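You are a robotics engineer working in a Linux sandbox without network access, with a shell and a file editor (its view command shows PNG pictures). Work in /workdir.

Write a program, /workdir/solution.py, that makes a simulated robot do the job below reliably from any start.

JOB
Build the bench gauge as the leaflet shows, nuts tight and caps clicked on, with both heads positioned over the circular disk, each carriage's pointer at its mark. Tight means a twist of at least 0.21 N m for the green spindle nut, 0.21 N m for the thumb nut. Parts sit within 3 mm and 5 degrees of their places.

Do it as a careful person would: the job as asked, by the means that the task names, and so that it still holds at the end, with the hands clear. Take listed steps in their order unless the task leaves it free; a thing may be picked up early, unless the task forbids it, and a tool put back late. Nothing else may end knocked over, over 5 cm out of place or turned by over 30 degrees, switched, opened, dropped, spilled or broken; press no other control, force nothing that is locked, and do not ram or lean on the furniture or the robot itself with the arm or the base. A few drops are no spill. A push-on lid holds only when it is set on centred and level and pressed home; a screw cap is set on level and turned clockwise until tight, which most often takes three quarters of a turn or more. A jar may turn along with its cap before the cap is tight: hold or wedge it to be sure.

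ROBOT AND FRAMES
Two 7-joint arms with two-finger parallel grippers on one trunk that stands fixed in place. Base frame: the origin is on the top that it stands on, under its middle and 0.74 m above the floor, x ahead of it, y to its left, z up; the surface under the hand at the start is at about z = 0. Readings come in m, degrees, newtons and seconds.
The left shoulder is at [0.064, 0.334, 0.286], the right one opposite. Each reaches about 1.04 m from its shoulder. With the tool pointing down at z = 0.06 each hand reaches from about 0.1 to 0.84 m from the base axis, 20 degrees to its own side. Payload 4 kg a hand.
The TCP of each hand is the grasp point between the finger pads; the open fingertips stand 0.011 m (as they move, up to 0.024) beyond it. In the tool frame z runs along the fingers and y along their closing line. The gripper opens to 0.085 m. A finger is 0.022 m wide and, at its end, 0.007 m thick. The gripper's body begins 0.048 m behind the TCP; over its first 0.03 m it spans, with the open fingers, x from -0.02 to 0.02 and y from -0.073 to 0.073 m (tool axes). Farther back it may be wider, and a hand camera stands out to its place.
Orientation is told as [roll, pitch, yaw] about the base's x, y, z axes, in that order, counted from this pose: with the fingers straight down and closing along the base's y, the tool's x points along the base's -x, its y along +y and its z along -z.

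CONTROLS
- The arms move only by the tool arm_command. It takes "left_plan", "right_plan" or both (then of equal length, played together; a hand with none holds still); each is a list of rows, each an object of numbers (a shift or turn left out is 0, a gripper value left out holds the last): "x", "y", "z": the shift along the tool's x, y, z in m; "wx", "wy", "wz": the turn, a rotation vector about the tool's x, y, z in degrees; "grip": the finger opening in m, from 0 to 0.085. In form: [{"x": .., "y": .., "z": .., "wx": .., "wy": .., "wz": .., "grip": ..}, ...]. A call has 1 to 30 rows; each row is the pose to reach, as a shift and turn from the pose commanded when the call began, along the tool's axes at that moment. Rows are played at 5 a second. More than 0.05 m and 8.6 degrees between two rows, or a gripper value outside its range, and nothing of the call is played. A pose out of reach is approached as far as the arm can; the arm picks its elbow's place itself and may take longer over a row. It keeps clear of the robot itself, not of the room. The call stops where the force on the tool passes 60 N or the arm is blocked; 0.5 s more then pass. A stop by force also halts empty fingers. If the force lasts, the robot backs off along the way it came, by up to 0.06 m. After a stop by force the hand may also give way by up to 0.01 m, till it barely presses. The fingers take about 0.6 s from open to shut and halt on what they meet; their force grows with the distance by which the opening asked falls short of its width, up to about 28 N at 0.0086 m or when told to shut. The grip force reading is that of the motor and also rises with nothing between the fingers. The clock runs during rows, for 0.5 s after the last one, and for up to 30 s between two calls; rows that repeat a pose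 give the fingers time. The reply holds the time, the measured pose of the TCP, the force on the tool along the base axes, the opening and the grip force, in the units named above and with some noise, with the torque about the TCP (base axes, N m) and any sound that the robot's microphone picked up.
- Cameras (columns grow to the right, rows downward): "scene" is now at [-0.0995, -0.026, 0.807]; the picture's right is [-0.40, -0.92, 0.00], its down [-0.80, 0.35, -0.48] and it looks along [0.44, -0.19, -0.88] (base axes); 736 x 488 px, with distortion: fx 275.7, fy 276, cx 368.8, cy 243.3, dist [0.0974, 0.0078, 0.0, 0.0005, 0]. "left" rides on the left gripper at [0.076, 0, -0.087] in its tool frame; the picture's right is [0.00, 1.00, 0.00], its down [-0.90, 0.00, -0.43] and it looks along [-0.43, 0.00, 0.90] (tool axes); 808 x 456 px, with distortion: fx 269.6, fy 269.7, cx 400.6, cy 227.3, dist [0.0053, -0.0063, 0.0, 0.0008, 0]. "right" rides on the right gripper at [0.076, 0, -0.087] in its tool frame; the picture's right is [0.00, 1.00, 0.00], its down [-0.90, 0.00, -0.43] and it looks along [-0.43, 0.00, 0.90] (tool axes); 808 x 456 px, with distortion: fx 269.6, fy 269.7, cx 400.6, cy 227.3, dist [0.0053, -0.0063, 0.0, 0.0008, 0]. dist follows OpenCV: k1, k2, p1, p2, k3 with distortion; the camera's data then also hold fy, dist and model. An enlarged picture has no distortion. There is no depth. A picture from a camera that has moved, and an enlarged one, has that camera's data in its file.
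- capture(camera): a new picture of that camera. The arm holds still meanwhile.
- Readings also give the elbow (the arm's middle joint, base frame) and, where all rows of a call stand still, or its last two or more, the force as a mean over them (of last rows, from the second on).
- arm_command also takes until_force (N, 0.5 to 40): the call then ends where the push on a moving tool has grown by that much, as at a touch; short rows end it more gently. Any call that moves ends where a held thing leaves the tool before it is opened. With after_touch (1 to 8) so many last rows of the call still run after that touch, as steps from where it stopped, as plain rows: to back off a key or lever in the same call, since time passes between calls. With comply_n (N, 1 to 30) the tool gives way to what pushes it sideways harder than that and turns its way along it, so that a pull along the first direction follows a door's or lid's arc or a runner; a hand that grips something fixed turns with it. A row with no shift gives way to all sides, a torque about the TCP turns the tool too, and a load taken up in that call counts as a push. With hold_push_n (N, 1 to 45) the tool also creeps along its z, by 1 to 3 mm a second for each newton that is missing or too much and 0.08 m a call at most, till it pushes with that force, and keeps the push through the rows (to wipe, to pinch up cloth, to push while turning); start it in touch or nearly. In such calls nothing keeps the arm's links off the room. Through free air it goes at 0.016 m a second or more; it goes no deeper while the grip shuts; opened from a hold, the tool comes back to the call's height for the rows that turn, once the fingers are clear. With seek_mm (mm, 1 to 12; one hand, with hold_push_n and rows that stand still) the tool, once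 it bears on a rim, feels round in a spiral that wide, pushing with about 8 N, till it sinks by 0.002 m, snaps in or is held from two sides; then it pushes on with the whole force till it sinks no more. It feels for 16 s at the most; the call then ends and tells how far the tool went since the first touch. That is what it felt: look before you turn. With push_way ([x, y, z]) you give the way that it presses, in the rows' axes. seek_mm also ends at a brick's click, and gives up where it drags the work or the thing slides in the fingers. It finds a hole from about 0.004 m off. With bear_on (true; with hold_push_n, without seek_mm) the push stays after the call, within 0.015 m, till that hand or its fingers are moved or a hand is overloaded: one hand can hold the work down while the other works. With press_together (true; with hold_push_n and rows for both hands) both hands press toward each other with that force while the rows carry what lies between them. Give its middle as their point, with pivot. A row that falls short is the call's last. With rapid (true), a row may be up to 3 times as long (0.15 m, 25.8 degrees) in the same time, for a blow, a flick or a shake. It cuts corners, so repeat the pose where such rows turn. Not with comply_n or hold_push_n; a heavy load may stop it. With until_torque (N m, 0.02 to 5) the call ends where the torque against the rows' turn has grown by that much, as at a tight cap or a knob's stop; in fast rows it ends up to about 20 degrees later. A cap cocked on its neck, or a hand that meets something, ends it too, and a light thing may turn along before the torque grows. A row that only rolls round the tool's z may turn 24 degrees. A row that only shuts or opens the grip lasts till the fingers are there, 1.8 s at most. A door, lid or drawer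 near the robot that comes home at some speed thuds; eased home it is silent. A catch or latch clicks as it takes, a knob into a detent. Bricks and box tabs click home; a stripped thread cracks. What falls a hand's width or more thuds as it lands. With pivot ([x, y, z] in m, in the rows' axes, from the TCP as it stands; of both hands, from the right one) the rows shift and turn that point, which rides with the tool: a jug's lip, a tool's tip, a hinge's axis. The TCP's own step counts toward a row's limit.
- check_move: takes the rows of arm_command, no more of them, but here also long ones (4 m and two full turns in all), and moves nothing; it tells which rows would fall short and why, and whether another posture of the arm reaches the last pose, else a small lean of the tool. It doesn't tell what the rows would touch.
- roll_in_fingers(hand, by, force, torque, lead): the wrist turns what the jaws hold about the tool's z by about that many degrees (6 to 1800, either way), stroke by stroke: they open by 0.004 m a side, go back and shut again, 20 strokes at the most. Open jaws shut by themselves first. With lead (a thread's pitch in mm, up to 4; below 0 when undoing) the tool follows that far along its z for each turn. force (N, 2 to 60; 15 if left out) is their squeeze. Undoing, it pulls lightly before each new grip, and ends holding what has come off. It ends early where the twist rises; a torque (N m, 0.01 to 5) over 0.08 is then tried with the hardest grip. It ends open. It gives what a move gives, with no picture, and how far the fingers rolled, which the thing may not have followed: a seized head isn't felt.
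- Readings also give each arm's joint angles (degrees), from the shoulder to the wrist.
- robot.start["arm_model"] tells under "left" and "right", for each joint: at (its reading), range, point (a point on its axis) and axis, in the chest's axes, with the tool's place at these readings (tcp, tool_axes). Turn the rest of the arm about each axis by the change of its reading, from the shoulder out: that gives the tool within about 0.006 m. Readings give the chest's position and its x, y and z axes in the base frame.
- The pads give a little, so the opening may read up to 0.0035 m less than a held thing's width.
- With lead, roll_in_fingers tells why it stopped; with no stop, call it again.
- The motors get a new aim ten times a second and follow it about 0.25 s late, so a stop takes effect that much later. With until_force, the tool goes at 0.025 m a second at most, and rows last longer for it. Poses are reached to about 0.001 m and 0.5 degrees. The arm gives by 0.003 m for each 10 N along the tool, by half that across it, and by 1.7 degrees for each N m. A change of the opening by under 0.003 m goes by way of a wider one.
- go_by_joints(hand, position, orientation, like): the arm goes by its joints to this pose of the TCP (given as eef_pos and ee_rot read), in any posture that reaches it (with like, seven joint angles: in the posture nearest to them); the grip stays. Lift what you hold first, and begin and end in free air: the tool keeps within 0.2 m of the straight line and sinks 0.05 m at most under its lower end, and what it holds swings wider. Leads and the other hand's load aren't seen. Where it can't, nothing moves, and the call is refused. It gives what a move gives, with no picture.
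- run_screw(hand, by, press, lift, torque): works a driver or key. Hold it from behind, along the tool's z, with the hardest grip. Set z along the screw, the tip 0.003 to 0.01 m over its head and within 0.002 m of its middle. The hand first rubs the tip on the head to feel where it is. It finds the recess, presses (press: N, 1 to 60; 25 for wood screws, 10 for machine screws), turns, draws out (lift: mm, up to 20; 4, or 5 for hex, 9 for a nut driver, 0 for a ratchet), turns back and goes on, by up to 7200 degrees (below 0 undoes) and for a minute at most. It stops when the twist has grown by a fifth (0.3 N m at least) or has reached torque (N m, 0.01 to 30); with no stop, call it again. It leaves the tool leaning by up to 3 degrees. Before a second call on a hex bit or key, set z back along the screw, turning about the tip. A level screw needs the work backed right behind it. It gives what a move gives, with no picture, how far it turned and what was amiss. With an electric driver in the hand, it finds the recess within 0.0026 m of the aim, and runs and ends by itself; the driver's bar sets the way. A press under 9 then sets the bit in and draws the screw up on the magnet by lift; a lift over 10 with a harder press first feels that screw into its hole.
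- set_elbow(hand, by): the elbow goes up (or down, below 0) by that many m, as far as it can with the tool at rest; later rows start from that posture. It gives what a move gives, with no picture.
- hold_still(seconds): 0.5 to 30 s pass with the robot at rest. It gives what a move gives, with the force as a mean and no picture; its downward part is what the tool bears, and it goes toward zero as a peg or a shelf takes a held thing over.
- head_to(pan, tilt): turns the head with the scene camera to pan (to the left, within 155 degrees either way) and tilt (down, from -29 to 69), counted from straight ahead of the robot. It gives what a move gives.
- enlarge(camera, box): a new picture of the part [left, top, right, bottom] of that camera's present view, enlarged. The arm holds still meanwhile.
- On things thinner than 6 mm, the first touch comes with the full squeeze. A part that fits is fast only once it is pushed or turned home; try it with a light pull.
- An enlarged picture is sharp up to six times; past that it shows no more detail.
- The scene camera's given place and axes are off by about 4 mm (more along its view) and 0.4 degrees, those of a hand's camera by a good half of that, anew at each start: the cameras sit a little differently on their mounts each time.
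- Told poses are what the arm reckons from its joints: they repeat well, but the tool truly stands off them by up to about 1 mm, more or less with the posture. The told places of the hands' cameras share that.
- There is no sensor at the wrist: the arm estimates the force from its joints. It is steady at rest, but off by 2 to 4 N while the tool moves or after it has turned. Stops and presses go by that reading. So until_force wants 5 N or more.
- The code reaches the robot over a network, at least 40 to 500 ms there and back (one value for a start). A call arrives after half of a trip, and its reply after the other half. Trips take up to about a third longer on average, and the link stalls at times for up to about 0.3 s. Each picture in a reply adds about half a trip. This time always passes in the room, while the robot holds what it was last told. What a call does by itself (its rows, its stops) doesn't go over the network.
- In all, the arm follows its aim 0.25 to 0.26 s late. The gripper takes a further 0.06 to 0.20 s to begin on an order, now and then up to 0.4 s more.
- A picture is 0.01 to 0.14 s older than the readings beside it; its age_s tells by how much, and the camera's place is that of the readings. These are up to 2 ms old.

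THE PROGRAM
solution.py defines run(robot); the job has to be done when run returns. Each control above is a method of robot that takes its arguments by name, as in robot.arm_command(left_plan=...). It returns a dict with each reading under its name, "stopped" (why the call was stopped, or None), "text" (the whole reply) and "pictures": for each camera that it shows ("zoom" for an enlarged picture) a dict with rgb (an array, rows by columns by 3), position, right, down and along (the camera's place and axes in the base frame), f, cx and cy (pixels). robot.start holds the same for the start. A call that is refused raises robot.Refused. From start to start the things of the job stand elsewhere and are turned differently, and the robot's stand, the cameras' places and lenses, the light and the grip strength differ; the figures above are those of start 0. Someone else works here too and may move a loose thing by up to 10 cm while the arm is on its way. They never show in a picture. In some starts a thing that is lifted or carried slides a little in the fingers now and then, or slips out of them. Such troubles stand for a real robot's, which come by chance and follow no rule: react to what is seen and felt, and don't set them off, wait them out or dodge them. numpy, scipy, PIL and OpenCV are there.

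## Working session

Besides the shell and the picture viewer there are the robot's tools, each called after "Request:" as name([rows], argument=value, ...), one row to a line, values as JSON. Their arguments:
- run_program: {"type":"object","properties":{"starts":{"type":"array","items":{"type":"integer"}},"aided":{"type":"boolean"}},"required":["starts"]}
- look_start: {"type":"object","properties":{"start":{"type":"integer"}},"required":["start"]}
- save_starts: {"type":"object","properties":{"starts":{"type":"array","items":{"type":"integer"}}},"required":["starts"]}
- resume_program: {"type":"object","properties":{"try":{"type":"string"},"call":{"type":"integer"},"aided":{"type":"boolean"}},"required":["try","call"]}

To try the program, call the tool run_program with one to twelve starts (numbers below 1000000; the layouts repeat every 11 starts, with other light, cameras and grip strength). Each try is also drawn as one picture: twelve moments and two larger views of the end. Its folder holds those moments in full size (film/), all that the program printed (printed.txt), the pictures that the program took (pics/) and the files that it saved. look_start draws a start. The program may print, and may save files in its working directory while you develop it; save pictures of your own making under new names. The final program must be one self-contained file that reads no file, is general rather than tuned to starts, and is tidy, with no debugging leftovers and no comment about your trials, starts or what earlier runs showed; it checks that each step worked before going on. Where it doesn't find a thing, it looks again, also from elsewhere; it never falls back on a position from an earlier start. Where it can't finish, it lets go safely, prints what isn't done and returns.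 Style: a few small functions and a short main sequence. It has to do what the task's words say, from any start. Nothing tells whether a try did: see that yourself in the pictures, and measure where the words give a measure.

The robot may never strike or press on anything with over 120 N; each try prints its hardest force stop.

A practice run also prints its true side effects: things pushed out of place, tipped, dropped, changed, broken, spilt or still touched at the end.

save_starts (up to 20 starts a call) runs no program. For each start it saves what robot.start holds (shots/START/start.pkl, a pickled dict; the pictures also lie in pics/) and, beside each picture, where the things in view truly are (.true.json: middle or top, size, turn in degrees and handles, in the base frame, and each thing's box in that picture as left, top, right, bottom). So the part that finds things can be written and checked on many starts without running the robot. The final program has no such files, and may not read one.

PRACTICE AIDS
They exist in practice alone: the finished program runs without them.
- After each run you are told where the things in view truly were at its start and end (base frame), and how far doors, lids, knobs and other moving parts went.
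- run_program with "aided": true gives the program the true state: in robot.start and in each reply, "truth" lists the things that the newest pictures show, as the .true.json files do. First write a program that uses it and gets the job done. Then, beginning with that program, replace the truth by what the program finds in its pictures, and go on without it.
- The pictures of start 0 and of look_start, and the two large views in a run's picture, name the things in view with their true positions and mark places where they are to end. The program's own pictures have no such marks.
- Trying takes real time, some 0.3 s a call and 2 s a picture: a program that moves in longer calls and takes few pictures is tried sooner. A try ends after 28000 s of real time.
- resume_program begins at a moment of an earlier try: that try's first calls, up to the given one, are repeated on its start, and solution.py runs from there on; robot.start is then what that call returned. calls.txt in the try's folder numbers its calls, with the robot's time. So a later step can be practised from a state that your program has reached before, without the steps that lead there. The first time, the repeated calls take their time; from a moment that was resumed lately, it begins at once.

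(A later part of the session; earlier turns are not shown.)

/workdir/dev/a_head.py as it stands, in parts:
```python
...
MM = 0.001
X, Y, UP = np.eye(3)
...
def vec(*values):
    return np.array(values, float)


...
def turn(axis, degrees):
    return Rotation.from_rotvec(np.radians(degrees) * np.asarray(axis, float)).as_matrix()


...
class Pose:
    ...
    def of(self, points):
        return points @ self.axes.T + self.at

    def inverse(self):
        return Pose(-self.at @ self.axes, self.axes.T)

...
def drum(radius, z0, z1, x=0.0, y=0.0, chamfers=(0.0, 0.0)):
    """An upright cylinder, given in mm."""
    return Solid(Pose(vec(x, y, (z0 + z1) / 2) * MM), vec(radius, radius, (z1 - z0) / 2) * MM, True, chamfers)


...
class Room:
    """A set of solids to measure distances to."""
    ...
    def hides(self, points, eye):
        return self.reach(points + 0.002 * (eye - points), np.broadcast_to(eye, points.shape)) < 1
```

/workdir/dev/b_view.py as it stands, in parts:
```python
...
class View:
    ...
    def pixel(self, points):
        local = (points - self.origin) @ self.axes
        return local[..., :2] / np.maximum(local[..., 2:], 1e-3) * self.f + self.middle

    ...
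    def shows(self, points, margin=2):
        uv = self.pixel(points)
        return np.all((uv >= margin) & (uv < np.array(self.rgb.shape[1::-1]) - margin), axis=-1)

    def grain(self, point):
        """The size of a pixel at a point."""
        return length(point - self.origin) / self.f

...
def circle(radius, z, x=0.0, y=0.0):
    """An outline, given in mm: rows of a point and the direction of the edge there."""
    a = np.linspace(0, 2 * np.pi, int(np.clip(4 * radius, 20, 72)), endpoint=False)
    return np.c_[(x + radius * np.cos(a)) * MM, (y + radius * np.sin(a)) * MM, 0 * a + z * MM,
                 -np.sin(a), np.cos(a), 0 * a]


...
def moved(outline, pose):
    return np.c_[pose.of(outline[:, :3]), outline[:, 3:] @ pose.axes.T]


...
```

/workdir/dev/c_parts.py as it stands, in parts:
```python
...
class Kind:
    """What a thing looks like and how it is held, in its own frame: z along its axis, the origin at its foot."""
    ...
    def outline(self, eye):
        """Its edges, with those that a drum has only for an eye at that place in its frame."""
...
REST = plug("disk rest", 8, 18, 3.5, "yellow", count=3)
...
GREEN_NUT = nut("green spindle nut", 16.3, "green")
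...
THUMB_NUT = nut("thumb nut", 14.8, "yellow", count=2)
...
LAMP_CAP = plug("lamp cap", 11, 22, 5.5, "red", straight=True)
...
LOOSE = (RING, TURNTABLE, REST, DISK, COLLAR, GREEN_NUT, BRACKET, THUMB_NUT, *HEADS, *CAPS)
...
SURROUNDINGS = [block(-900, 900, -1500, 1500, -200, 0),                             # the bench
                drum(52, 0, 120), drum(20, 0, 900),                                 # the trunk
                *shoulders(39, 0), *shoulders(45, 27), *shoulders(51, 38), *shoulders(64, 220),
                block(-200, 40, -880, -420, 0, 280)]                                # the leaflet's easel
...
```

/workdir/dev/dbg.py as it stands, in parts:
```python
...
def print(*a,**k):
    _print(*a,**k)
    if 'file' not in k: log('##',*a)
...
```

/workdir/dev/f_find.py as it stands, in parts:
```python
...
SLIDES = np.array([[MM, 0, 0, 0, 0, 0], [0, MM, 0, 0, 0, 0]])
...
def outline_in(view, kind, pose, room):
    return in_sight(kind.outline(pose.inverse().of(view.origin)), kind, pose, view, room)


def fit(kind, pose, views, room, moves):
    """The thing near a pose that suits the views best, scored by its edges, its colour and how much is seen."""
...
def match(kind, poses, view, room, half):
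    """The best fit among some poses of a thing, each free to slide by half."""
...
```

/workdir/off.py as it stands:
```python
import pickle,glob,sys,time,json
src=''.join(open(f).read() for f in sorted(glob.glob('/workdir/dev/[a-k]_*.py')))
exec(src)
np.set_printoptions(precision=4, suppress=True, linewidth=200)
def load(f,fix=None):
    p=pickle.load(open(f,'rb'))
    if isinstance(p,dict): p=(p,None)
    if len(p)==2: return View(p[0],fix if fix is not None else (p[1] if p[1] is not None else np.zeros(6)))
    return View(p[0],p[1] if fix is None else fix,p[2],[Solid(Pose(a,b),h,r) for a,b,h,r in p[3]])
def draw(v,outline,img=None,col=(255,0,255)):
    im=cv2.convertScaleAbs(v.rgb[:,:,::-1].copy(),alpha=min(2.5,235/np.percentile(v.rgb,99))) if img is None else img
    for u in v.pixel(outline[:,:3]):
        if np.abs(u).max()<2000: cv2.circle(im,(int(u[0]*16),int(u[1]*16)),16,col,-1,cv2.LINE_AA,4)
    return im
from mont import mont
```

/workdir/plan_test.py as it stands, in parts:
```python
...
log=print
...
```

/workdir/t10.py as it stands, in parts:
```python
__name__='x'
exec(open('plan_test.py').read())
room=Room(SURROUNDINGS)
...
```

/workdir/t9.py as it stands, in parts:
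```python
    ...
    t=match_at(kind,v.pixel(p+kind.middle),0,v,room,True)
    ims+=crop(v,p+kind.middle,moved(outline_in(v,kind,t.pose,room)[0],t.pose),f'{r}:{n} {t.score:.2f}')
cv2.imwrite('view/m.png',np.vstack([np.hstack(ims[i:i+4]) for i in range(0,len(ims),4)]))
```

Request:
run_program(starts=[0,1,3,4,7])

```text
start 0: the program ran to its end; ended at 1017 s after 525 calls; force stops 0; side effects: none; picture: runs/025_start0/film.png
truly, at the start (base frame, m): brass spacer ring middle [0.482, -0.213, 0.005], turned 149.0 degrees; small turntable middle [0.433, -0.516, 0.014], turned -126.0 degrees; disk rest middle [0.25, -0.442, 0.009], turned 99.0 degrees; disk rest middle [0.502, -0.308, 0.009], turned -5.0 degrees; disk rest middle [0.276, -0.391, 0.009], turned 25.0 degrees; small circular disk middle [0.389, 0.133, 0.01], turned 87.0 degrees; clamp collar middle [0.482, -0.028, 0.005], turned -81.0 degrees; small arm head middle [0.228, 0.144, 0.055], turned -18.0 degrees; head bracket middle [0.253, -0.649, 0.006], turned 51.0 degrees; small sensor head middle [0.212, 0.248, 0.049], turned 138.0 degrees; green spindle nut middle [0.463, -0.134, 0.008], turned -65.0 degrees; thumb nut middle [0.286, 0.134, 0.008], turned 56.0 degrees; lamp cap middle [0.454, -0.286, 0.011], turned -76.0 degrees; thumb nut middle [0.453, 0.233, 0.008], turned -12.0 degrees; filter cap middle [0.446, -0.082, 0.011], turned -32.0 degrees; red carriage middle [0.248, -0.305, 0.148], slid to 0.0 (shut 0.0, open 0.105)
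truly, at the end (base frame, m): brass spacer ring middle [0.482, -0.213, 0.005], turned 149.0 degrees; small turntable middle [0.433, -0.516, 0.014], turned -126.0 degrees; disk rest middle [0.25, -0.442, 0.009], turned 99.0 degrees; disk rest middle [0.36, -0.42, 0.009], turned -102.0 degrees; disk rest middle [0.276, -0.391, 0.009], turned 25.0 degrees; small circular disk middle [0.389, 0.133, 0.01], turned 87.0 degrees; clamp collar middle [0.482, -0.028, 0.005], turned -81.0 degrees; head bracket middle [0.14, -0.439, 0.006], turned 89.0 degrees; small arm head middle [0.228, 0.144, 0.055], turned -18.0 degrees; head bracket middle [0.253, -0.649, 0.006], turned 51.0 degrees; small sensor head middle [0.212, 0.248, 0.049], turned 138.0 degrees; green spindle nut middle [0.461, -0.38, 0.008], turned -15.0 degrees; thumb nut middle [0.286, 0.134, 0.008], turned 56.0 degrees; lamp cap middle [0.315, -0.57, 0.011], turned 45.0 degrees; thumb nut middle [0.3, -0.5, 0.008], turned -158.0 degrees; filter cap middle [0.446, -0.082, 0.011], turned -32.0 degrees
truly, parts that move: red carriage slides from 0 (shut) to 105 (open) mm: 0 at the start, 0 to 0 on the way, 0 at the end; blue carriage slides from 0 (shut) to 105 (open) mm: 0 at the start, 0 to 0 on the way, 0 at the end
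cannot tumble disk rest 180
tumbled disk rest [ 319.7 -471.4    8. ] yaw 93.6 tilt 90.1 s 0.77
righted True disk rest [ 359.9 -420.     0. ] yaw -90.0 tilt 0.0 s 0.56 37
cannot tumble green spindle nut 180
tumbled green spindle nut [ 292.9 -521.    16.3] yaw -85.0 tilt 89.6 s 0.76
righted True green spindle nut [ 319.5 -579.5    0.1] yaw 135.0 tilt 0.1 s 0.51 50
tumbled thumb nut [339.6 260.3  14.8] yaw -45.0 tilt 90.0 s 0.82
righted True thumb nut [ 299.8 -499.8    0. ] yaw 150.0 tilt 0.0 s 0.87 56
tumbled lamp cap [ 320.  -579.3    0. ] yaw -45.0 tilt 180.0 s 0.66
the lamp cap lies tipped over
the lamp cap is not where it was
the lamp cap is not where it was
the lamp cap is not where it was
the lamp cap is not where it was
The gauge is built.

start 1: the program ran to its end; ended at 996 s after 498 calls; force stops 0; side effects: none; picture: runs/025_start1/film.png
truly, at the start (base frame, m): brass spacer ring middle [0.252, -0.538, 0.005], turned 79.0 degrees; small turntable middle [0.367, -0.652, 0.014], turned -7.0 degrees; disk rest middle [0.33, -0.547, 0.009], turned 55.0 degrees; disk rest middle [0.441, -0.52, 0.009], turned 148.0 degrees; disk rest middle [0.202, -0.684, 0.009], turned -38.0 degrees; small circular disk middle [0.389, 0.11, 0.01], turned 23.0 degrees; clamp collar middle [0.307, -0.459, 0.005], turned 112.0 degrees; head bracket middle [0.416, -0.462, 0.006], turned -78.0 degrees; small arm head middle [0.124, 0.09, 0.055], turned -159.0 degrees; small sensor head middle [0.247, 0.256, 0.019], turned 54.0 degrees; green spindle nut middle [0.461, -0.192, 0.008], turned -40.0 degrees; thumb nut middle [0.258, 0.039, 0.008], turned 44.0 degrees; lamp cap middle [0.472, -0.388, 0.011], turned -108.0 degrees; thumb nut middle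 [0.327, 0.239, 0.008], turned 67.0 degrees; filter cap middle [0.483, -0.074, 0.011], turned -83.0 degrees; blue carriage middle [0.248, -0.085, 0.148], slid to 0.0 (shut 0.0, open 0.105)
truly, at the end (base frame, m): brass spacer ring middle [0.252, -0.538, 0.005], turned 79.0 degrees; small turntable middle [0.367, -0.652, 0.014], turned -7.0 degrees; disk rest middle [0.33, -0.547, 0.009], turned 55.0 degrees; disk rest middle [0.419, -0.528, 0.008], turned -23.0 degrees; disk rest middle [0.202, -0.684, 0.009], turned -38.0 degrees; small circular disk middle [0.389, 0.11, 0.01], turned 23.0 degrees; clamp collar middle [0.307, -0.459, 0.005], turned 112.0 degrees; head bracket middle [0.416, -0.462, 0.006], turned -78.0 degrees; small arm head middle [0.124, 0.09, 0.055], turned -159.0 degrees; head bracket middle [0.171, -0.531, 0.006], turned 1.0 degrees; small sensor head middle [0.247, 0.256, 0.019], turned 54.0 degrees; green spindle nut middle [0.452, -0.248, 0.008], turned -40.0 degrees; thumb nut middle [0.258, 0.039, 0.008], turned 44.0 degrees; lamp cap middle [0.459, -0.36, 0.011], turned -11.0 degrees; thumb nut middle [0.439, -0.54, 0.008], turned 16.0 degrees; filter cap middle [0.483, -0.074, 0.011], turned -83.0 degrees
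truly, parts that move: blue carriage slides from 0 (shut) to 105 (open) mm: 0 at the start, 0 to 0 on the way, 0 at the end; red carriage slides from 0 (shut) to 105 (open) mm: 0 at the start, 0 to 0 on the way, 0 at the end
cannot tumble disk rest 180
tumbled disk rest [ 445.2 -530.     8.1] yaw -142.8 tilt 90.2 s 0.78
the disk rest is not where it was
the disk rest is not where it was
the disk rest is not where it was
the disk rest is not where it was
the disk rest is not where it was
tumble: the fingers did not get the green spindle nut
tumbled thumb nut [ 441.  -539.6   14.8] yaw 45.0 tilt 90.0 s 0.74
righted True thumb nut [ 440.3 -540.3    0. ] yaw 150.0 tilt 0.0 s 0.58 58
cannot tumble lamp cap 180
tumbled lamp cap [276.2 166.7  -6.6] yaw -41.1 tilt 59.6 s 0.71
righted True lamp cap [ 459.8 -360.1    0. ] yaw 180.0 tilt 0.0 s 0.60 70
The gauge is built.

start 3: the program ran to its end; ended at 980 s after 532 calls; force stops 0; side effects: none; picture: runs/025_start3/film.png
truly, at the start (base frame, m): brass spacer ring middle [0.43, -0.449, 0.005], turned 11.0 degrees; small turntable middle [0.332, -0.614, 0.014], turned 13.0 degrees; disk rest middle [0.161, -0.638, 0.009], turned 100.0 degrees; disk rest middle [0.174, -0.68, 0.009], turned -133.0 degrees; disk rest middle [0.46, -0.156, 0.009], turned 162.0 degrees; small circular disk middle [0.431, 0.069, 0.01], turned -174.0 degrees; clamp collar middle [0.442, -0.536, 0.005], turned 69.0 degrees; head bracket middle [0.138, -0.385, 0.006], turned -180.0 degrees; small arm head middle [0.204, -0.003, 0.055], turned 152.0 degrees; head bracket middle [0.191, -0.533, 0.006], turned -17.0 degrees; small sensor head middle [0.146, 0.121, 0.06], turned 139.0 degrees; green spindle nut middle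 [0.495, -0.23, 0.008], turned -10.0 degrees; thumb nut middle [0.271, 0.087, 0.008], turned -129.0 degrees; lamp cap middle [0.463, -0.357, 0.011], turned 161.0 degrees; thumb nut middle [0.296, 0.23, 0.008], turned -141.0 degrees; filter cap middle [0.479, -0.057, 0.011], turned -169.0 degrees
truly, at the end (base frame, m): brass spacer ring middle [0.43, -0.449, 0.005], turned 11.0 degrees; small turntable middle [0.332, -0.614, 0.014], turned 13.0 degrees; disk rest middle [0.161, -0.638, 0.009], turned 100.0 degrees; disk rest middle [0.174, -0.68, 0.009], turned -133.0 degrees; disk rest middle [0.361, -0.481, 0.009], turned 70.0 degrees; small circular disk middle [0.431, 0.069, 0.01], turned -174.0 degrees; clamp collar middle [0.442, -0.536, 0.005], turned 69.0 degrees; head bracket middle [0.138, -0.385, 0.006], turned -180.0 degrees; small arm head middle [0.204, -0.003, 0.055], turned 152.0 degrees; head bracket middle [0.191, -0.533, 0.006], turned -17.0 degrees; small sensor head middle [0.146, 0.121, 0.06], turned 139.0 degrees; green spindle nut middle [0.46, -0.62, 0.008], turned -33.0 degrees; thumb nut middle [0.271, 0.087, 0.008], turned -129.0 degrees; lamp cap middle [0.46, -0.36, 0.011], turned -140.0 degrees; thumb nut middle [0.46, -0.28, 0.008], turned 73.0 degrees; filter cap middle [0.474, -0.05, 0.011], turned -173.0 degrees
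tumbled disk rest [460.6 179.9   8. ] yaw 45.0 tilt 90.0 s 0.76
righted True disk rest [ 360.6 -481.6    0. ] yaw 90.0 tilt 0.0 s 0.62 32
cannot tumble green spindle nut 180
tumbled green spindle nut [ 464.3 -137.5   17.1] yaw 130.2 tilt 90.1 s 0.85
the right arm stopped: stopped in row 10 (right hand): the held thing left the tool; the commanded pose is now the measured one
righted True green spindle nut [ 460.3 -619.5    0. ] yaw 150.0 tilt 0.0 s 0.81 44
cannot tumble thumb nut 180
tumbled thumb nut [300.9 240.7  14.9] yaw 135.4 tilt 91.8 s 0.77
the fingers did not get the thumb nut
the right arm stopped: stopped in row 9 (right hand): the held thing left the tool; the commanded pose is now the measured one
righted True thumb nut [ 459.6 -279.8    0. ] yaw 180.0 tilt 0.0 s 0.78 61
tumbled lamp cap [ 420.1 -700.2   11. ] yaw -135.0 tilt 90.0 s 0.70
the lamp cap is not where it was
righted True lamp cap [ 460.3 -359.9    0. ] yaw 180.0 tilt 0.0 s 0.51 73
The gauge is built.

start 4: the program ran to its end; ended at 693 s after 307 calls; force stops 0; side effects: bg arm cap is still touched; picture: runs/025_start4/film.png
truly, at the start (base frame, m): brass spacer ring middle [0.475, -0.363, 0.005], turned 89.0 degrees; small turntable middle [0.404, -0.488, 0.014], turned 23.0 degrees; disk rest middle [0.329, -0.601, 0.009], turned -158.0 degrees; disk rest middle [0.242, -0.51, 0.009], turned -74.0 degrees; small circular disk middle [0.421, 0.135, 0.01], turned 151.0 degrees; clamp collar middle [0.417, 0.0, 0.005], turned 1.0 degrees; head bracket middle [0.072, -0.166, 0.006], turned 60.0 degrees; small arm head middle [0.2, 0.004, 0.055], turned 176.0 degrees; head bracket middle [0.423, -0.679, 0.006], turned 119.0 degrees; small sensor head middle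 [0.124, 0.162, 0.049], turned 14.0 degrees; green spindle nut middle [0.499, -0.179, 0.008], turned 113.0 degrees; thumb nut middle [0.302, 0.008, 0.008], turned -81.0 degrees; lamp cap middle [0.449, -0.242, 0.011], turned 45.0 degrees; thumb nut middle [0.293, 0.122, 0.008], turned 126.0 degrees; filter cap middle [0.46, -0.126, 0.011], turned 46.0 degrees; red carriage middle [0.248, -0.355, 0.148], slid to 0.0 (shut 0.0, open 0.105)
truly, at the end (base frame, m): brass spacer ring middle [0.475, -0.363, 0.005], turned 89.0 degrees; small turntable middle [0.404, -0.488, 0.014], turned 23.0 degrees; disk rest middle [0.31, -0.693, 0.009], turned -150.0 degrees; disk rest middle [0.242, -0.51, 0.009], turned -74.0 degrees; disk rest middle [0.125, -0.564, 0.009], turned 86.0 degrees; small circular disk middle [0.421, 0.135, 0.01], turned 151.0 degrees; clamp collar middle [0.417, 0.0, 0.005], turned 1.0 degrees; head bracket middle [0.072, -0.166, 0.006], turned 60.0 degrees; small arm head middle [0.2, 0.004, 0.055], turned 176.0 degrees; head bracket middle [0.423, -0.679, 0.006], turned 119.0 degrees; small sensor head middle [0.124, 0.162, 0.049], turned 14.0 degrees; green spindle nut middle [0.299, -0.559, 0.008], turned -89.0 degrees; thumb nut middle [0.36, -0.621, 0.008], turned -147.0 degrees; lamp cap middle [0.3, -0.609, 0.36], turned -16.0 degrees; thumb nut middle [0.293, 0.122, 0.008], turned 126.0 degrees; filter cap middle [0.46, -0.126, 0.011], turned 46.0 degrees
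truly, parts that move: red carriage slides from 0 (shut) to 105 (open) mm: 0 at the start, 0 to 0 on the way, 0 at the end; blue carriage slides from 0 (shut) to 105 (open) mm: 0 at the start, 0 to 0 on the way, 0 at the end
tumble: the fingers did not get the disk rest
cannot tumble green spindle nut 180
tumbled green spindle nut [340.  241.4  16.3] yaw -136.9 tilt 91.6 s 0.80
righted True green spindle nut [339.9 240.8   0. ] yaw 164.8 tilt 0.3 s 0.53 39
cannot tumble thumb nut 180
tumbled thumb nut [227.9 232.7   0.7] yaw 2.3 tilt 23.5 s 0.75
righted True thumb nut [ 359.7 -619.9    0. ] yaw 135.0 tilt 0.0 s 0.85 47
tumble: there is no way to carry the lamp cap
The gauge is built.

start 7: the program ran to its end; ended at 905 s after 450 calls; force stops 0; side effects: none; picture: runs/025_start7/film.png
truly, at the start (base frame, m): brass spacer ring middle [0.476, -0.328, 0.005], turned 91.0 degrees; small turntable middle [0.395, -0.594, 0.014], turned 42.0 degrees; disk rest middle [0.302, -0.478, 0.009], turned -96.0 degrees; disk rest middle [0.149, -0.649, 0.009], turned 18.0 degrees; disk rest middle [0.263, -0.476, 0.009], turned 13.0 degrees; small circular disk middle [0.382, 0.075, 0.01], turned -55.0 degrees; clamp collar middle [0.439, -0.473, 0.005], turned -10.0 degrees; head bracket middle [0.004, -0.22, 0.006], turned -85.0 degrees; small arm head middle [0.113, 0.133, 0.055], turned 67.0 degrees; head bracket middle [0.186, -0.564, 0.006], turned -86.0 degrees; small sensor head middle [0.104, 0.191, 0.049], turned -7.0 degrees; green spindle nut middle [0.467, -0.149, 0.008], turned -46.0 degrees; thumb nut middle [0.25, 0.024, 0.008], turned -139.0 degrees; lamp cap middle [0.447, -0.414, 0.011], turned 64.0 degrees; thumb nut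 middle [0.234, 0.19, 0.008], turned -159.0 degrees; filter cap middle [0.435, -0.089, 0.011], turned 150.0 degrees
truly, at the end (base frame, m): brass spacer ring middle [0.476, -0.328, 0.005], turned 91.0 degrees; small turntable middle [0.395, -0.594, 0.014], turned 42.0 degrees; disk rest middle [0.359, -0.479, 0.009], turned -103.0 degrees; disk rest middle [0.149, -0.649, 0.009], turned 18.0 degrees; disk rest middle [0.263, -0.476, 0.009], turned 13.0 degrees; small circular disk middle [0.382, 0.075, 0.01], turned -55.0 degrees; clamp collar middle [0.439, -0.473, 0.005], turned -10.0 degrees; head bracket middle [0.004, -0.22, 0.006], turned -85.0 degrees; small arm head middle [0.113, 0.133, 0.055], turned 67.0 degrees; head bracket middle [0.186, -0.564, 0.006], turned -86.0 degrees; small sensor head middle [0.104, 0.191, 0.049], turned -7.0 degrees; green spindle nut middle [0.279, -0.639, 0.008], turned 44.0 degrees; thumb nut middle [0.458, -0.24, 0.008], turned -73.0 degrees; lamp cap middle [0.461, -0.7, 0.011], turned 20.0 degrees; thumb nut middle [0.234, 0.19, 0.008], turned -159.0 degrees; filter cap middle [0.435, -0.089, 0.011], turned 150.0 degrees
cannot tumble disk rest 180
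tumbled disk rest [ 211.9 -639.7    8.3] yaw -0.1 tilt 87.1 s 0.73
righted True disk rest [ 359.9 -479.4    0. ] yaw 150.0 tilt 0.0 s 0.59 33
cannot tumble green spindle nut 180
tumbled green spindle nut [344.1 202.2  16.2] yaw 128.9 tilt 91.9 s 0.75
righted True green spindle nut [ 279.9 -639.7    0. ] yaw 120.0 tilt 0.0 s 0.53 46
tumbled thumb nut [ 319.4 -721.6   14.8] yaw -135.0 tilt 90.0 s 0.82
righted True thumb nut [ 459.2 -240.     0. ] yaw -165.0 tilt 0.0 s 0.84 52
cannot tumble lamp cap 180
tumbled lamp cap [ 348.5 -692.7   12.2] yaw -140.9 tilt 89.9 s 0.73
righted True lamp cap [ 460.6 -700.4    0. ] yaw 135.0 tilt 0.0 s 0.64 63
The gauge is built.
```

```bash
cd /workdir; for s in 0 1 3 4 7; do echo == $s; grep -E '^(##|measured|take|lying|inhand)' runs/025_start$s/log.txt | cut -c1-200 | sed 's/was .* \(left\|right\) lean/\1 lean/' | awk -v s=$s 's==0||s==1||!/^inhand/'; done | cut -c1-170 | head -150
```

```text
== 0
take disk rest [ 501.4 -307.4    0. ] yaw 180.0 tilt 0.0 s 0.84 right lean 30 0.03
inhand disk rest [(0.43, array([-0., -0., -0.]), 0.0), (0.47, array([ 0.7, -0. , -1. ]), 0.4)]
lying disk rest [ 319.7 -471.4    8. ] yaw 93.6 tilt 90.1 s 0.77
## cannot tumble disk rest 180
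## tumbled disk rest [ 319.7 -471.4    8. ] yaw 93.6 tilt 90.1 s 0.77
measured disk rest [ 319.7 -471.5    8.2] yaw 93.0 tilt 90.2 s 0.63 was disk rest [ 319.7 -472.5    8. ] yaw 93.4 tilt 90.0 s 0.56
take disk rest [ 319.4 -471.6    8.2] yaw -86.9 tilt 90.2 s 0.57 right lean 90 0.03
inhand disk rest [(0.47, array([-0.9, -0. ,  0. ]), 0.0), (0.44, array([-0.5,  0. , -1.3]), 5.6)]
measured disk rest [ 307.9 -568.2    7.8] yaw 135.2 tilt 90.1 s 0.71 was disk rest [ 319.8 -579.2    8. ] yaw 135.0 tilt 90.0 s 0.56
take disk rest [ 307.6 -568.     7.8] yaw -44.8 tilt 90.1 s 0.82 right lean 55 0.03
inhand disk rest [(0.61, array([-0.6, -0. ,  0. ]), 0.0), (0.62, array([-0.4,  0. , -0.1]), 0.2)]
## righted True disk rest [ 359.9 -420.     0. ] yaw -90.0 tilt 0.0 s 0.56 37
take green spindle nut [ 462.2 -134.2   -0. ] yaw 150.0 tilt 0.0 s 0.58 right lean 30 0.0466
inhand green spindle nut [(0.39, array([-0.4,  0. ,  0. ]), 0.0), (0.48, array([-1.9,  0. ,  2. ]), -0.4)]
lying green spindle nut [ 292.9 -521.    16.3] yaw -85.0 tilt 89.6 s 0.76
## cannot tumble green spindle nut 180
## tumbled green spindle nut [ 292.9 -521.    16.3] yaw -85.0 tilt 89.6 s 0.76
measured green spindle nut [ 292.8 -521.3   16.1] yaw -85.0 tilt 89.6 s 0.49 was green spindle nut [ 293.1 -520.5   16.3] yaw -84.5 tilt 90.0 s 0.51
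take green spindle nut [ 293.1 -521.2   16.1] yaw -84.8 tilt 89.6 s 0.50 right lean 45 0.0466
inhand green spindle nut [(np.float64(0.11), array([-0.3,  0. , -0. ]), 0.0), (np.float64(0.15), array([-3.2, -0. ,  4.5]), -0.0)]
take green spindle nut [ 319.2 -579.    -0. ] yaw 135.0 tilt 0.0 s 0.60 right lean 0 0.0466
inhand green spindle nut [(0.47, array([-0.4,  0. , -0. ]), 0.0), (0.51, array([-0.5, -0. , -0.1]), -0.8)]
## righted True green spindle nut [ 319.5 -579.5    0.1] yaw 135.0 tilt 0.1 s 0.51 50
take thumb nut [452.6 233.3   0. ] yaw 0.0 tilt 0.0 s 0.64 right lean 30 0.0436
inhand thumb nut [(0.34, array([-1., -0., -0.]), 0.0), (0.46, array([-3.5,  0. ,  3.7]), -3.0)]
## tumbled thumb nut [339.6 260.3  14.8] yaw -45.0 tilt 90.0 s 0.82
take thumb nut [328.6 269.7   0. ] yaw -120.0 tilt 0.0 s 0.59 right lean 0 0.0436
inhand thumb nut [(0.42, array([-0.6, -0. ,  0. ]), 0.0), (0.49, array([-1.2,  0. ,  0.2]), -1.5)]
inhand thumb nut [(0.36, array([-0.1,  0. ,  0. ]), 0.0), (0.46, array([-1.7,  0. ,  1.6]), -1.8)]
## righted True thumb nut [ 299.8 -499.8    0. ] yaw 150.0 tilt 0.0 s 0.87 56
take lamp cap [ 453.3 -285.6    0. ] yaw 180.0 tilt 0.0 s 0.77 right lean 30 0.036
inhand lamp cap [(np.float64(0.45), array([0., 0., 0.]), 0.0), (np.float64(0.45), array([0., 0., 0.]), 0.1)]
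lying lamp cap [ 464.8 -637.    11.3] yaw -135.7 tilt 89.9 s 0.66
take lamp cap [ 465.  -636.6   11.3] yaw 44.2 tilt 89.9 s 0.64 right lean 135 0.036
inhand lamp cap [(np.float64(0.4), array([ 0.8, -0. ,  0. ]), 0.0), (np.float64(0.46), array([-1.3, -0. ,  3.4]), 3.5)]
## tumbled lamp cap [ 320.  -579.3    0. ] yaw -45.0 tilt 180.0 s 0.66
## the lamp cap lies tipped over
measured lamp cap [ 318.6 -578.    21.3] yaw 180.0 tilt 179.8 s 0.70 was lamp cap [ 318.8 -578.1   22. ] yaw 180.0 tilt 180.0 s 0.70
take lamp cap [ 318.4 -578.2   21.3] yaw -150.0 tilt 179.8 s 0.75 right lean 135 0.036
inhand lamp cap [(0.36, array([-0.4,  0. ,  0. ]), 0.0), (0.49, array([-1.4, -0. ,  1.5]), 7.2)]
measured lamp cap [ 318.9 -581.2   10.6] yaw 137.0 tilt 88.1 s 0.30 was lamp cap [ 322.4 -562.    11. ] yaw -134.6 tilt 90.0 s 0.50
## the lamp cap is not where it was
measured lamp cap [ 318.9 -581.1   10.4] yaw 135.4 tilt 87.8 s 0.30 was lamp cap [ 322.5 -562.    11. ] yaw -134.3 tilt 90.0 s 0.58
## the lamp cap is not where it was
measured lamp cap [ 318.9 -580.9   10.4] yaw 138.9 tilt 88.0 s 0.30 was lamp cap [ 322.6 -562.1   11. ] yaw -134.6 tilt 90.0 s 0.61
## the lamp cap is not where it was
measured lamp cap [ 318.4 -580.2   10.1] yaw 138.6 tilt 85.3 s 0.31 was lamp cap [ 322.6 -562.2   11. ] yaw -134.3 tilt 90.0 s 0.62
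## the lamp cap is not where it was
## The gauge is built.
== 1
take disk rest [ 441.6 -520.4    0. ] yaw 150.0 tilt 0.0 s 0.81 right lean 30 0.03
inhand disk rest [(0.67, array([ 0., -0.,  0.]), 0.0), (0.68, array([-0.1, -0. ,  0.3]), 0.2)]
lying disk rest [ 445.2 -530.     8.1] yaw -142.8 tilt 90.2 s 0.78
## cannot tumble disk rest 180
## tumbled disk rest [ 445.2 -530.     8.1] yaw -142.8 tilt 90.2 s 0.78
measured disk rest [ 431.9 -540.2    7.9] yaw 37.4 tilt 89.7 s 0.70 was disk rest [ 446.4 -529.     8. ] yaw -142.1 tilt 90.0 s 0.58
## the disk rest is not where it was
measured disk rest [ 432.  -540.2    8.2] yaw 37.5 tilt 89.9 s 0.63 was disk rest [ 446.4 -529.1    8. ] yaw -141.3 tilt 90.0 s 0.60
## the disk rest is not where it was
measured disk rest [ 431.8 -540.3    7.9] yaw 37.4 tilt 89.8 s 0.68 was disk rest [ 446.4 -529.3    8. ] yaw -141.4 tilt 90.0 s 0.60
## the disk rest is not where it was
measured disk rest [ 431.9 -540.1    7.9] yaw 37.2 tilt 89.8 s 0.70 was disk rest [ 446.5 -529.2    8. ] yaw -141.0 tilt 90.0 s 0.58
## the disk rest is not where it was
measured disk rest [ 431.9 -540.3    8.4] yaw 37.3 tilt 89.8 s 0.70 was disk rest [ 446.3 -529.     8. ] yaw -140.8 tilt 90.0 s 0.59
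## the disk rest is not where it was
take green spindle nut [ 461.5 -192.5   -0. ] yaw -165.0 tilt 0.0 s 0.56 right lean 30 0.0466
## tumble: the fingers did not get the green spindle nut
take thumb nut [327.7 240.    0. ] yaw 135.0 tilt 0.0 s 0.57 right lean 30 0.0436
inhand thumb nut [(0.34, array([-0.8,  0. , -0. ]), 0.0), (0.4, array([ 0.2,  0. , -1.6]), -0.1)]
## tumbled thumb nut [ 441.  -539.6   14.8] yaw 45.0 tilt 90.0 s 0.74
measured thumb nut [ 441.8 -543.3   14.7] yaw -136.2 tilt 91.6 s 0.46 was thumb nut [ 441.7 -543.4   14.8] yaw 45.1 tilt 90.0 s 0.58
take thumb nut [ 441.8 -543.3   14.7] yaw 45.4 tilt 91.6 s 0.52 right lean 45 0.0436
inhand thumb nut [(0.45, array([ 0.1,  0. , -0. ]), 0.0), (0.53, array([ 0.2, -0. ,  1.1]), 3.5)]
inhand thumb nut [(0.4, array([-0.1, -0. , -0. ]), 0.0), (0.43, array([-0.6, -0. ,  1.3]), 3.0)]
take thumb nut [279.  160.1   0. ] yaw -120.0 tilt 0.0 s 0.58 right lean 0 0.0436
inhand thumb nut [(0.28, array([-0.6,  0. ,  0. ]), 0.0), (0.34, array([-2.5,  0. ,  1.8]), -2.0)]
## righted True thumb nut [ 440.3 -540.3    0. ] yaw 150.0 tilt 0.0 s 0.58 58
take lamp cap [ 472.  -388.9    0. ] yaw 165.0 tilt 0.0 s 0.77 right lean 30 0.036
inhand lamp cap [(np.float64(0.5), array([-0.9,  0. , -0. ]), 0.0), (np.float64(0.51), array([-0.6,  0. , -0.3]), 0.1)]
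lying lamp cap [276.2 166.7  -6.6] yaw -41.1 tilt 59.6 s 0.71
## cannot tumble lamp cap 180
## tumbled lamp cap [276.2 166.7  -6.6] yaw -41.1 tilt 59.6 s 0.71
measured lamp cap [256.4 186.1  11.5] yaw 135.1 tilt 89.4 s 0.65 was lamp cap [272.1 170.7  11. ] yaw 134.6 tilt 90.0 s 0.60
take lamp cap [256.9 185.4  11.5] yaw 135.2 tilt 89.4 s 0.74 left lean 45 0.036
inhand lamp cap [(np.float64(0.46), array([ 0.1, -0. , -0. ]), 0.0), (np.float64(0.5), array([-1.2,  0. ,  1.5]), -0.5)]
inhand lamp cap [(np.float64(0.45), array([ 0.2, -0. , -0. ]), 0.0), (np.float64(0.54), array([-1.1,  0. ,  1.6]), -0.4)]
take lamp cap [ 460.4 -200.7    0. ] yaw -165.0 tilt 0.0 s 0.76 right lean 0 0.036
inhand lamp cap [(0.49, array([-0.4,  0. , -0. ]), 0.0), (0.5, array([-0.1,  0. , -0.4]), 0.2)]
## righted True lamp cap [ 459.8 -360.1    0. ] yaw 180.0 tilt 0.0 s 0.60 70
## The gauge is built.
== 3
take disk rest [ 459.4 -155.4    0. ] yaw -15.0 tilt 0.0 s 0.82 left lean 30 0.03
## tumbled disk rest [460.6 179.9   8. ] yaw 45.0 tilt 90.0 s 0.76
measured disk rest [455.2 178.4   8. ] yaw 41.3 tilt 87.5 s 0.70 was disk rest [468.3 190.4   8. ] yaw -137.6 tilt 90.0 s 0.62
take disk rest [455.5 178.6   8. ] yaw -138.5 tilt 87.5 s 0.78 left lean 45 0.03
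## righted True disk rest [ 360.6 -481.6    0. ] yaw 90.0 tilt 0.0 s 0.62 32
take green spindle nut [ 494.6 -229.6   -0. ] yaw -165.0 tilt 0.0 s 0.54 right lean 30 0.0466
lying green spindle nut [ 464.3 -137.5   17.1] yaw 130.2 tilt 90.1 s 0.85
## cannot tumble green spindle nut 180
## tumbled green spindle nut [ 464.3 -137.5   17.1] yaw 130.2 tilt 90.1 s 0.85
measured green spindle nut [ 463.9 -137.7   17.1] yaw 131.3 tilt 91.9 s 0.45 was green spindle nut [ 464.3 -138.    16.3] yaw -50.7 tilt 90.0 s 0.59
take green spindle nut [ 464.1 -137.5   17.1] yaw -51.4 tilt 91.9 s 0.52 right lean 45 0.0466
## the right arm stopped: stopped in row 10 (right hand): the held thing left the tool; the commanded pose is now the measured one
take green spindle nut [472.4 -90.8  -0. ] yaw -120.0 tilt 0.0 s 0.58 right lean 0 0.0466
## righted True green spindle nut [ 460.3 -619.5    0. ] yaw 150.0 tilt 0.0 s 0.81 44
take thumb nut [294.2 230.4   0. ] yaw 150.0 tilt 0.0 s 0.54 right lean 30 0.0436
lying thumb nut [300.9 240.7  14.9] yaw 135.4 tilt 91.8 s 0.77
## cannot tumble thumb nut 180
## tumbled thumb nut [300.9 240.7  14.9] yaw 135.4 tilt 91.8 s 0.77
measured thumb nut [300.9 240.8  14.9] yaw 135.2 tilt 92.0 s 0.47 was thumb nut [301.4 240.7  14.8] yaw -45.1 tilt 90.0 s 0.53
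take thumb nut [300.3 241.   14.9] yaw -45.5 tilt 92.0 s 0.51 right lean 45 0.0436
take thumb nut [340.4 160.1   0. ] yaw -120.0 tilt 0.0 s 0.56 right lean 0 0.0436
## the fingers did not get the thumb nut
take thumb nut [411.6 196.1   0. ] yaw -120.0 tilt 0.0 s 0.59 right lean 0 0.0436
## the right arm stopped: stopped in row 9 (right hand): the held thing left the tool; the commanded pose is now the measured one
take thumb nut [413.3 200.    0. ] yaw -120.0 tilt 0.0 s 0.59 right lean 0 0.0436
## righted True thumb nut [ 459.6 -279.8    0. ] yaw 180.0 tilt 0.0 s 0.78 61
take lamp cap [ 461.9 -356.7    0. ] yaw 180.0 tilt 0.0 s 0.73 right lean 30 0.036
## tumbled lamp cap [ 420.1 -700.2   11. ] yaw -135.0 tilt 90.0 s 0.70
measured lamp cap [ 412.  -694.9   10.3] yaw 41.6 tilt 85.7 s 0.37 was lamp cap [ 426.6 -696.4   11. ] yaw 132.9 tilt 90.0 s 0.54
## the lamp cap is not where it was
measured lamp cap [ 427.6 -681.2   11.5] yaw -136.7 tilt 89.9 s 0.43 was lamp cap [ 412.1 -681.2   11. ] yaw -46.3 tilt 90.0 s 0.51
take lamp cap [ 427.6 -681.5   11.5] yaw -136.6 tilt 89.9 s 0.72 right lean 30 0.036
take lamp cap [ 280.1 -719.6    0. ] yaw 120.0 tilt 0.0 s 0.70 right lean 0 0.036
## righted True lamp cap [ 460.3 -359.9    0. ] yaw 180.0 tilt 0.0 s 0.51 73
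## The gauge is built.
== 4
take disk rest [ 329.7 -600.6    0. ] yaw 30.0 tilt 0.0 s 0.84 right lean 45 0.03
## tumble: the fingers did not get the disk rest
take green spindle nut [ 499.4 -179.    -0. ] yaw -105.0 tilt 0.0 s 0.54 left lean 30 0.0466
lying green spindle nut [340.  241.4  16.3] yaw -136.9 tilt 91.6 s 0.80
## cannot tumble green spindle nut 180
## tumbled green spindle nut [340.  241.4  16.3] yaw -136.9 tilt 91.6 s 0.80
measured green spindle nut [339.8 241.5  15.8] yaw -136.9 tilt 91.5 s 0.47 was green spindle nut [339.5 240.7  16.3] yaw 43.4 tilt 90.0 s 0.53
take green spindle nut [340.  241.8  15.8] yaw -136.0 tilt 91.5 s 0.45 left lean 45 0.0466
take green spindle nut [339.6 239.2  -0. ] yaw -120.0 tilt 0.0 s 0.59 right lean 0 0.0466
## righted True green spindle nut [339.9 240.8   0. ] yaw 164.8 tilt 0.3 s 0.53 39
take thumb nut [301.9   8.1   0. ] yaw -105.0 tilt 0.0 s 0.56 right lean 30 0.0436
lying thumb nut [227.9 232.7   0.7] yaw 2.3 tilt 23.5 s 0.75
## cannot tumble thumb nut 180
## tumbled thumb nut [227.9 232.7   0.7] yaw 2.3 tilt 23.5 s 0.75
take thumb nut [229.4 230.6   0. ] yaw -105.0 tilt 0.0 s 0.62 right lean 0 0.0436
## righted True thumb nut [ 359.7 -619.9    0. ] yaw 135.0 tilt 0.0 s 0.85 47
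take lamp cap [ 448.1 -242.3    0. ] yaw -165.0 tilt 0.0 s 0.79 right lean 30 0.036
## tumble: there is no way to carry the lamp cap
## The gauge is built.
== 7
take disk rest [ 301.7 -478.3    0. ] yaw 165.0 tilt 0.0 s 0.84 right lean 30 0.03
lying disk rest [ 211.9 -639.7    8.3] yaw -0.1 tilt 87.1 s 0.73
```

```bash
cd /workdir; grep -B12 -m1 'the disk rest is not where' runs/025_start1/log.txt | cut -c1-150; grep -B7 -m1 'measured green' runs/025_start0/log.txt | grep look;  grep -B7 -m1 'measured lamp cap \[ 318.9' runs/025_start0/log.txt | grep look; grep -B9 -m1 'no way to carry' runs/025_start4/log.txt | cut -c1-250
```

```text
134 r go_by  t 321.9 [ 500.  -499.7  300.4] [-0.1, -29.9, -149.9] F [1.6, 0.3, -0.7] w 0.0851 j3 -0.4 j7 40.7 ex 0.3251 tz -0.09 
135 r check every row is in reach
136 r arm_c  t 323.5 [ 499.7 -499.8  128.1] [-0.1, -30.0, -149.9] F [1.4, 0.6, -0.7] w 0.0851 j3 -0.4 j7 32.6 ex 0.3699 tz -0.14 
138 r look 29
measured disk rest [ 431.9 -540.2    7.9] yaw 37.4 tilt 89.7 s 0.70 was disk rest [ 446.4 -529.     8. ] yaw -142.1 tilt 90.0 s 0.58
139 r check every row is in reach
140 r arm_c  t 330.9 [ 499.5 -499.5  300.4] [0.0, -29.8, -150.0] F [3.0, -0.7, -1.5] w 0.0851 j3 -0.1 j7 40.7 ex 0.3241 tz -0.25 
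141 r go_by  t 340.7 [ 424.9 -553.7  300. ] [0.2, 59.6, 37.6] F [-1.5, -1.5, -0.6] w 0.0851 j3 -0.4 j7 -137.7 ex 0.352 tz -0.02 
142 r check every row is in reach
143 r arm_c  t 342.2 [ 424.6 -554.3   85.3] [0.2, 59.8, 37.8] F [0.5, -1.0, 0.5] w 0.0304 j3 -0.8 j7 -153.3 ex 0.4312 tz -0.15 
144 r check every row is in reach
146 r look 30
## the disk rest is not where it was
249 r look 44
256 r look 45
463 r look 70
469 r look 71
297 r arm_c  t 664.1 [ 463.3 -237.8   49.3] [0.0, -30.0, -165.1] F [1.3, -0.1, -4.2] w 0.0364 j3 0.3 j7 1.5 ex 0.392 tz 0.11 
298 r arm_c {'until_force': 10} t 665.6 [ 453.  -241.1   30.3] [0.0, -30.0, -165.1] F [-0.8, -1.0, 1.9] w 0.0364 j3 0.3 j7 1.4 ex 0.3952 tz -0.03 
299 r arm_c  t 666.6 [ 453.1 -241.    30.5] [-0.1, -29.9, -165.0] F [-1.1, -0.9, 2.2] w 0.0216 j3 0.3 j7 1.4 ex 0.3952 tz -0.06 
300 r check right hand would fall short: row 12, 13 (row 12: joint 6, 7 at its end (1 is at the shoulder); short by 0.001 m and 3.0 degrees; another posture of the arm reaches the last pose)
301 r check right hand would fall short: row 12, 13 (row 12: joint 6, 7 at its end (1 is at the shoulder); short by 0.001 m and 3.0 degrees; another posture of the arm reaches the last pose)
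302 r check right hand would fall short: row 13, 14 (row 13: joint 6, 7 at its end (1 is at the shoulder); short by 0.001 m and 3.0 degrees; another posture of the arm reaches the last pose)
303 r check right hand would fall short: row 12, 13 (row 12: joint 6, 7 at its end (1 is at the shoulder); short by 0.001 m and 3.0 degrees; another posture of the arm reaches the last pose)
304 r check right hand would fall short: row 13, 14 (row 13: joint 6, 7 at its end (1 is at the shoulder); short by 0.001 m and 3.0 degrees; another posture of the arm reaches the last pose)
305 r check right hand would fall short: row 13, 14 (row 13: joint 6, 7 at its end (1 is at the shoulder); short by 0.001 m and 3.0 degrees; another posture of the arm reaches the last pose)
## tumble: there is no way to carry the lamp cap
```

```bash
cd /workdir; cat > t11.py <<'EOF'
__name__='x'
exec(open('plan_test.py').read())
room=Room(SURROUNDINGS)
ims=[]
def crop(v,p,ol,txt):
    u=v.pixel(p); h=int(0.026/v.grain(p)); s=330/(2*h)
    im=cv2.getRectSubPix(v.rgb,(2*h,2*h),tuple(map(float,u)))[:,:,::-1]
    im=cv2.convertScaleAbs(cv2.resize(im,(330,330),interpolation=cv2.INTER_CUBIC),alpha=min(2.5,245/np.percentile(im,99)))
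    for q in v.pixel(ol[:,:3]): cv2.circle(im,tuple(np.int32(((q-u+h)*s)*16)),16,(255,0,255),-1,cv2.LINE_AA,4)
    cv2.putText(im,txt,(4,16),0,.5,(0,255,255),1); return [im]
def ly(x,y,z,yaw,t): return Pose(vec(x,y,z)*MM,turn(UP,yaw)@turn(Y,t))
for r,ns,kind,p in [(1,(28,29,30),REST,ly(431.9,-540.2,7.9,37.4,89.7)),(0,(44,45,46),GREEN_NUT,ly(292.8,-521.3,16.1,-85,89.6)),(0,(70,71),LAMP_CAP,ly(318.9,-581.2,10.6,137,88))]:
  for n in ns:
    v=load(f'runs/025_start{r}/v{n:03d}.pkl')
    t=fit(kind,p,[v],room,SLIDES)
    ims+=crop(v,p.of(kind.middle),moved(outline_in(v,kind,p,room)[0],p),f'{r}:{n} {t.score:.2f}')
cv2.imwrite('view/m.png',np.vstack([np.hstack(ims[i:i+4]) for i in range(0,len(ims),4)]))
EOF
python t11.py
```

```text
(no output)
```

View /workdir/view/m.png

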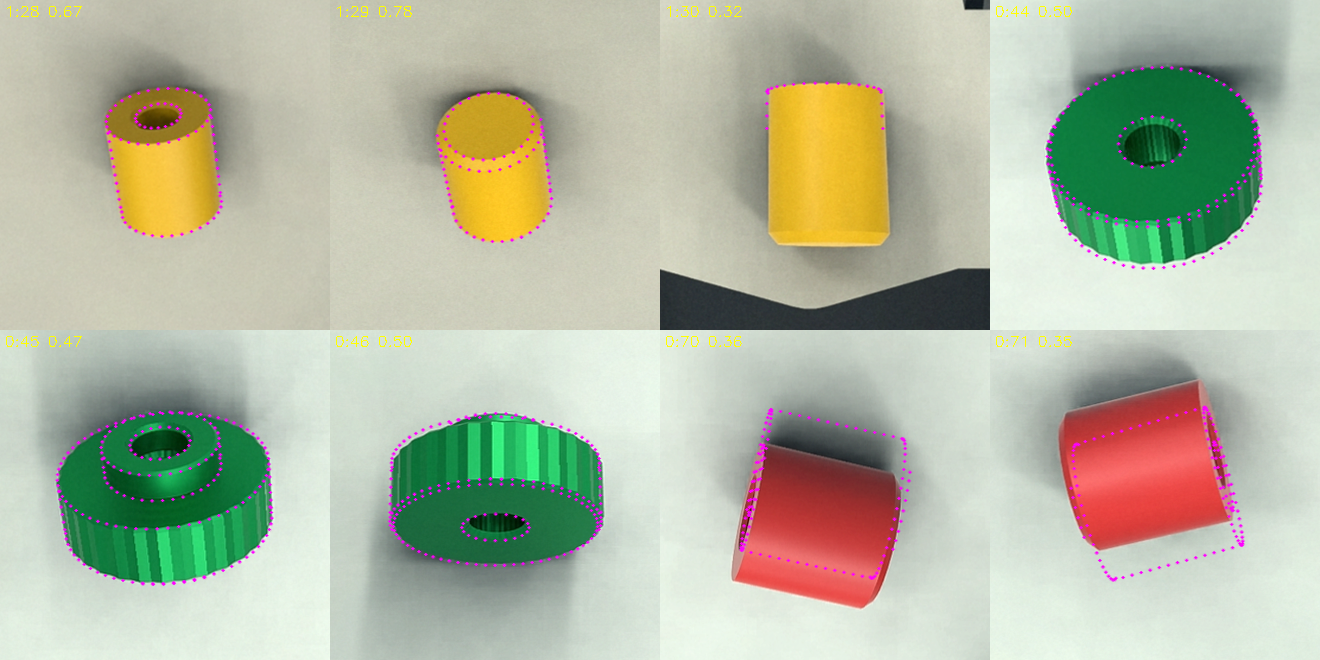

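```bash
cd /workdir; cat > t12.py <<'EOF'
__name__='x'
exec(open('plan_test.py').read())
room=Room(SURROUNDINGS)
def ly(x,y,z,yaw,t): return Pose(vec(x,y,z)*MM,turn(UP,yaw)@turn(Y,t))
v=load('runs/025_start1/v030.pkl'); p=ly(431.9,-540.2,7.9,37.4,89.7)
pts=p.of(REST.outline(p.inverse().of(v.origin))[:,:3])
print([Room([s]).hides(pts,v.origin).mean().round(2) for s in v.hand], v.shows(pts).mean(), room.hides(pts,v.origin).mean(), v.origin)
cv2.imwrite('view/m.png',draw(v,np.c_[pts,pts]))
import re as _re
S={GREEN_NUT:[],THUMB_NUT:[]}
KN={k.name:k for k in LOOSE}
for d in sorted(glob.glob('runs/025*')):
    for l in open(d+'/log.txt'):
        m=_re.match(r'\d+ . look (\d+)',l)
        if m: n=int(m[1])
        m=_re.match(r'(take|measured) (.*?) \[(.*?)\] yaw (\S+) tilt (\S+) s ([\d.]+) was',l)
        if m and KN[m[2]] in S and (m[1]=='measured' or float(m[5])<1):
            q=ly(*map(float,m[3].split()),float(m[4]),float(m[5]))
            for k in ((n,n-1) if m[1]=='measured' else (n,)): S[KN[m[2]]].append((load(f'{d}/v{k:03d}.pkl'),q))
for K,R in ((GREEN_NUT,16.3),(THUMB_NUT,14.8)):
    base=dict(r=R,ch=0.55,bore=5.2,boss=4.5,h=15,rb=9,b0=4.6)
    def sc(r,ch,bore,boss,h,rb,b0):
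        k=Kind('n',[drum(r,boss,h,chamfers=(0,ch)),drum(rb,0,boss)],[circle(bore,h),circle(b0,0)],K.colour,K.paint)
        s=np.array([fit(k,q,[v],room,SLIDES).score for v,q in S[K]]); up=np.array([q.tilt<1 for v,q in S[K]])
        return s[up].mean().round(3),s[~up].mean().round(3)
    cur=sc(**base); print(K.name,len(S[K]),cur)
    for key,vals in (('ch',(0,)),('r',(R-.6,R-.3)),('bore',(4.3,4.6,4.9)),('boss',(4,5,5.5)),('rb',(8.4,8.7)),('b0',(4.3,4.9))):
        for x in vals:
            s=sc(**dict(base,**{key:x})); print('  ',key,x,s)
            if sum(s)>sum(cur): cur=s; base[key]=x
    print(base)
EOF
python t12.py
```

```text
[np.float64(0.0), np.float64(0.0), np.float64(0.0), np.float64(0.0), np.float64(0.0), np.float64(0.0), np.float64(0.56)] 1.0 0.0 [ 0.4565 -0.5333  0.1938]
green spindle nut 17 (np.float64(0.567), np.float64(0.139))
   ch 0 (np.float64(0.598), np.float64(0.13))
   r 15.700000000000001 (np.float64(0.416), np.float64(0.141))
   r 16.0 (np.float64(0.533), np.float64(0.132))
   bore 4.3 (np.float64(0.643), np.float64(0.14))
   bore 4.6 (np.float64(0.6), np.float64(0.133))
   bore 4.9 (np.float64(0.585), np.float64(0.13))
   boss 4 (np.float64(0.647), np.float64(0.129))
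   boss 5 (np.float64(0.643), np.float64(0.144))
   boss 5.5 (np.float64(0.664), np.float64(0.151))
   rb 8.4 (np.float64(0.664), np.float64(0.15))
   rb 8.7 (np.float64(0.664), np.float64(0.156))
   b0 4.3 (np.float64(0.664), np.float64(0.153))
   b0 4.9 (np.float64(0.664), np.float64(0.156))
{'r': 16.3, 'ch': 0, 'bore': 4.3, 'boss': 5.5, 'h': 15, 'rb': 8.7, 'b0': 4.6}
thumb nut 16 (np.float64(0.58), np.float64(0.029))
   ch 0 (np.float64(0.56), np.float64(0.029))
   r 14.200000000000001 (np.float64(0.311), np.float64(0.03))
   r 14.5 (np.float64(0.395), np.float64(0.029))
   bore 4.3 (np.float64(0.53), np.float64(0.029))
   bore 4.6 (np.float64(0.529), np.float64(0.03))
   bore 4.9 (np.float64(0.548), np.float64(0.03))
   boss 4 (np.float64(0.572), np.float64(0.04))
   boss 5 (np.float64(0.6), np.float64(0.033))
   boss 5.5 (np.float64(0.611), np.float64(0.035))
   rb 8.4 (np.float64(0.611), np.float64(0.034))
   rb 8.7 (np.float64(0.609), np.float64(0.036))
   b0 4.3 (np.float64(0.611), np.float64(0.034))
   b0 4.9 (np.float64(0.611), np.float64(0.035))
{'r': 14.8, 'ch': 0.55, 'bore': 5.2, 'boss': 5.5, 'h': 15, 'rb': 9, 'b0': 4.6}
```

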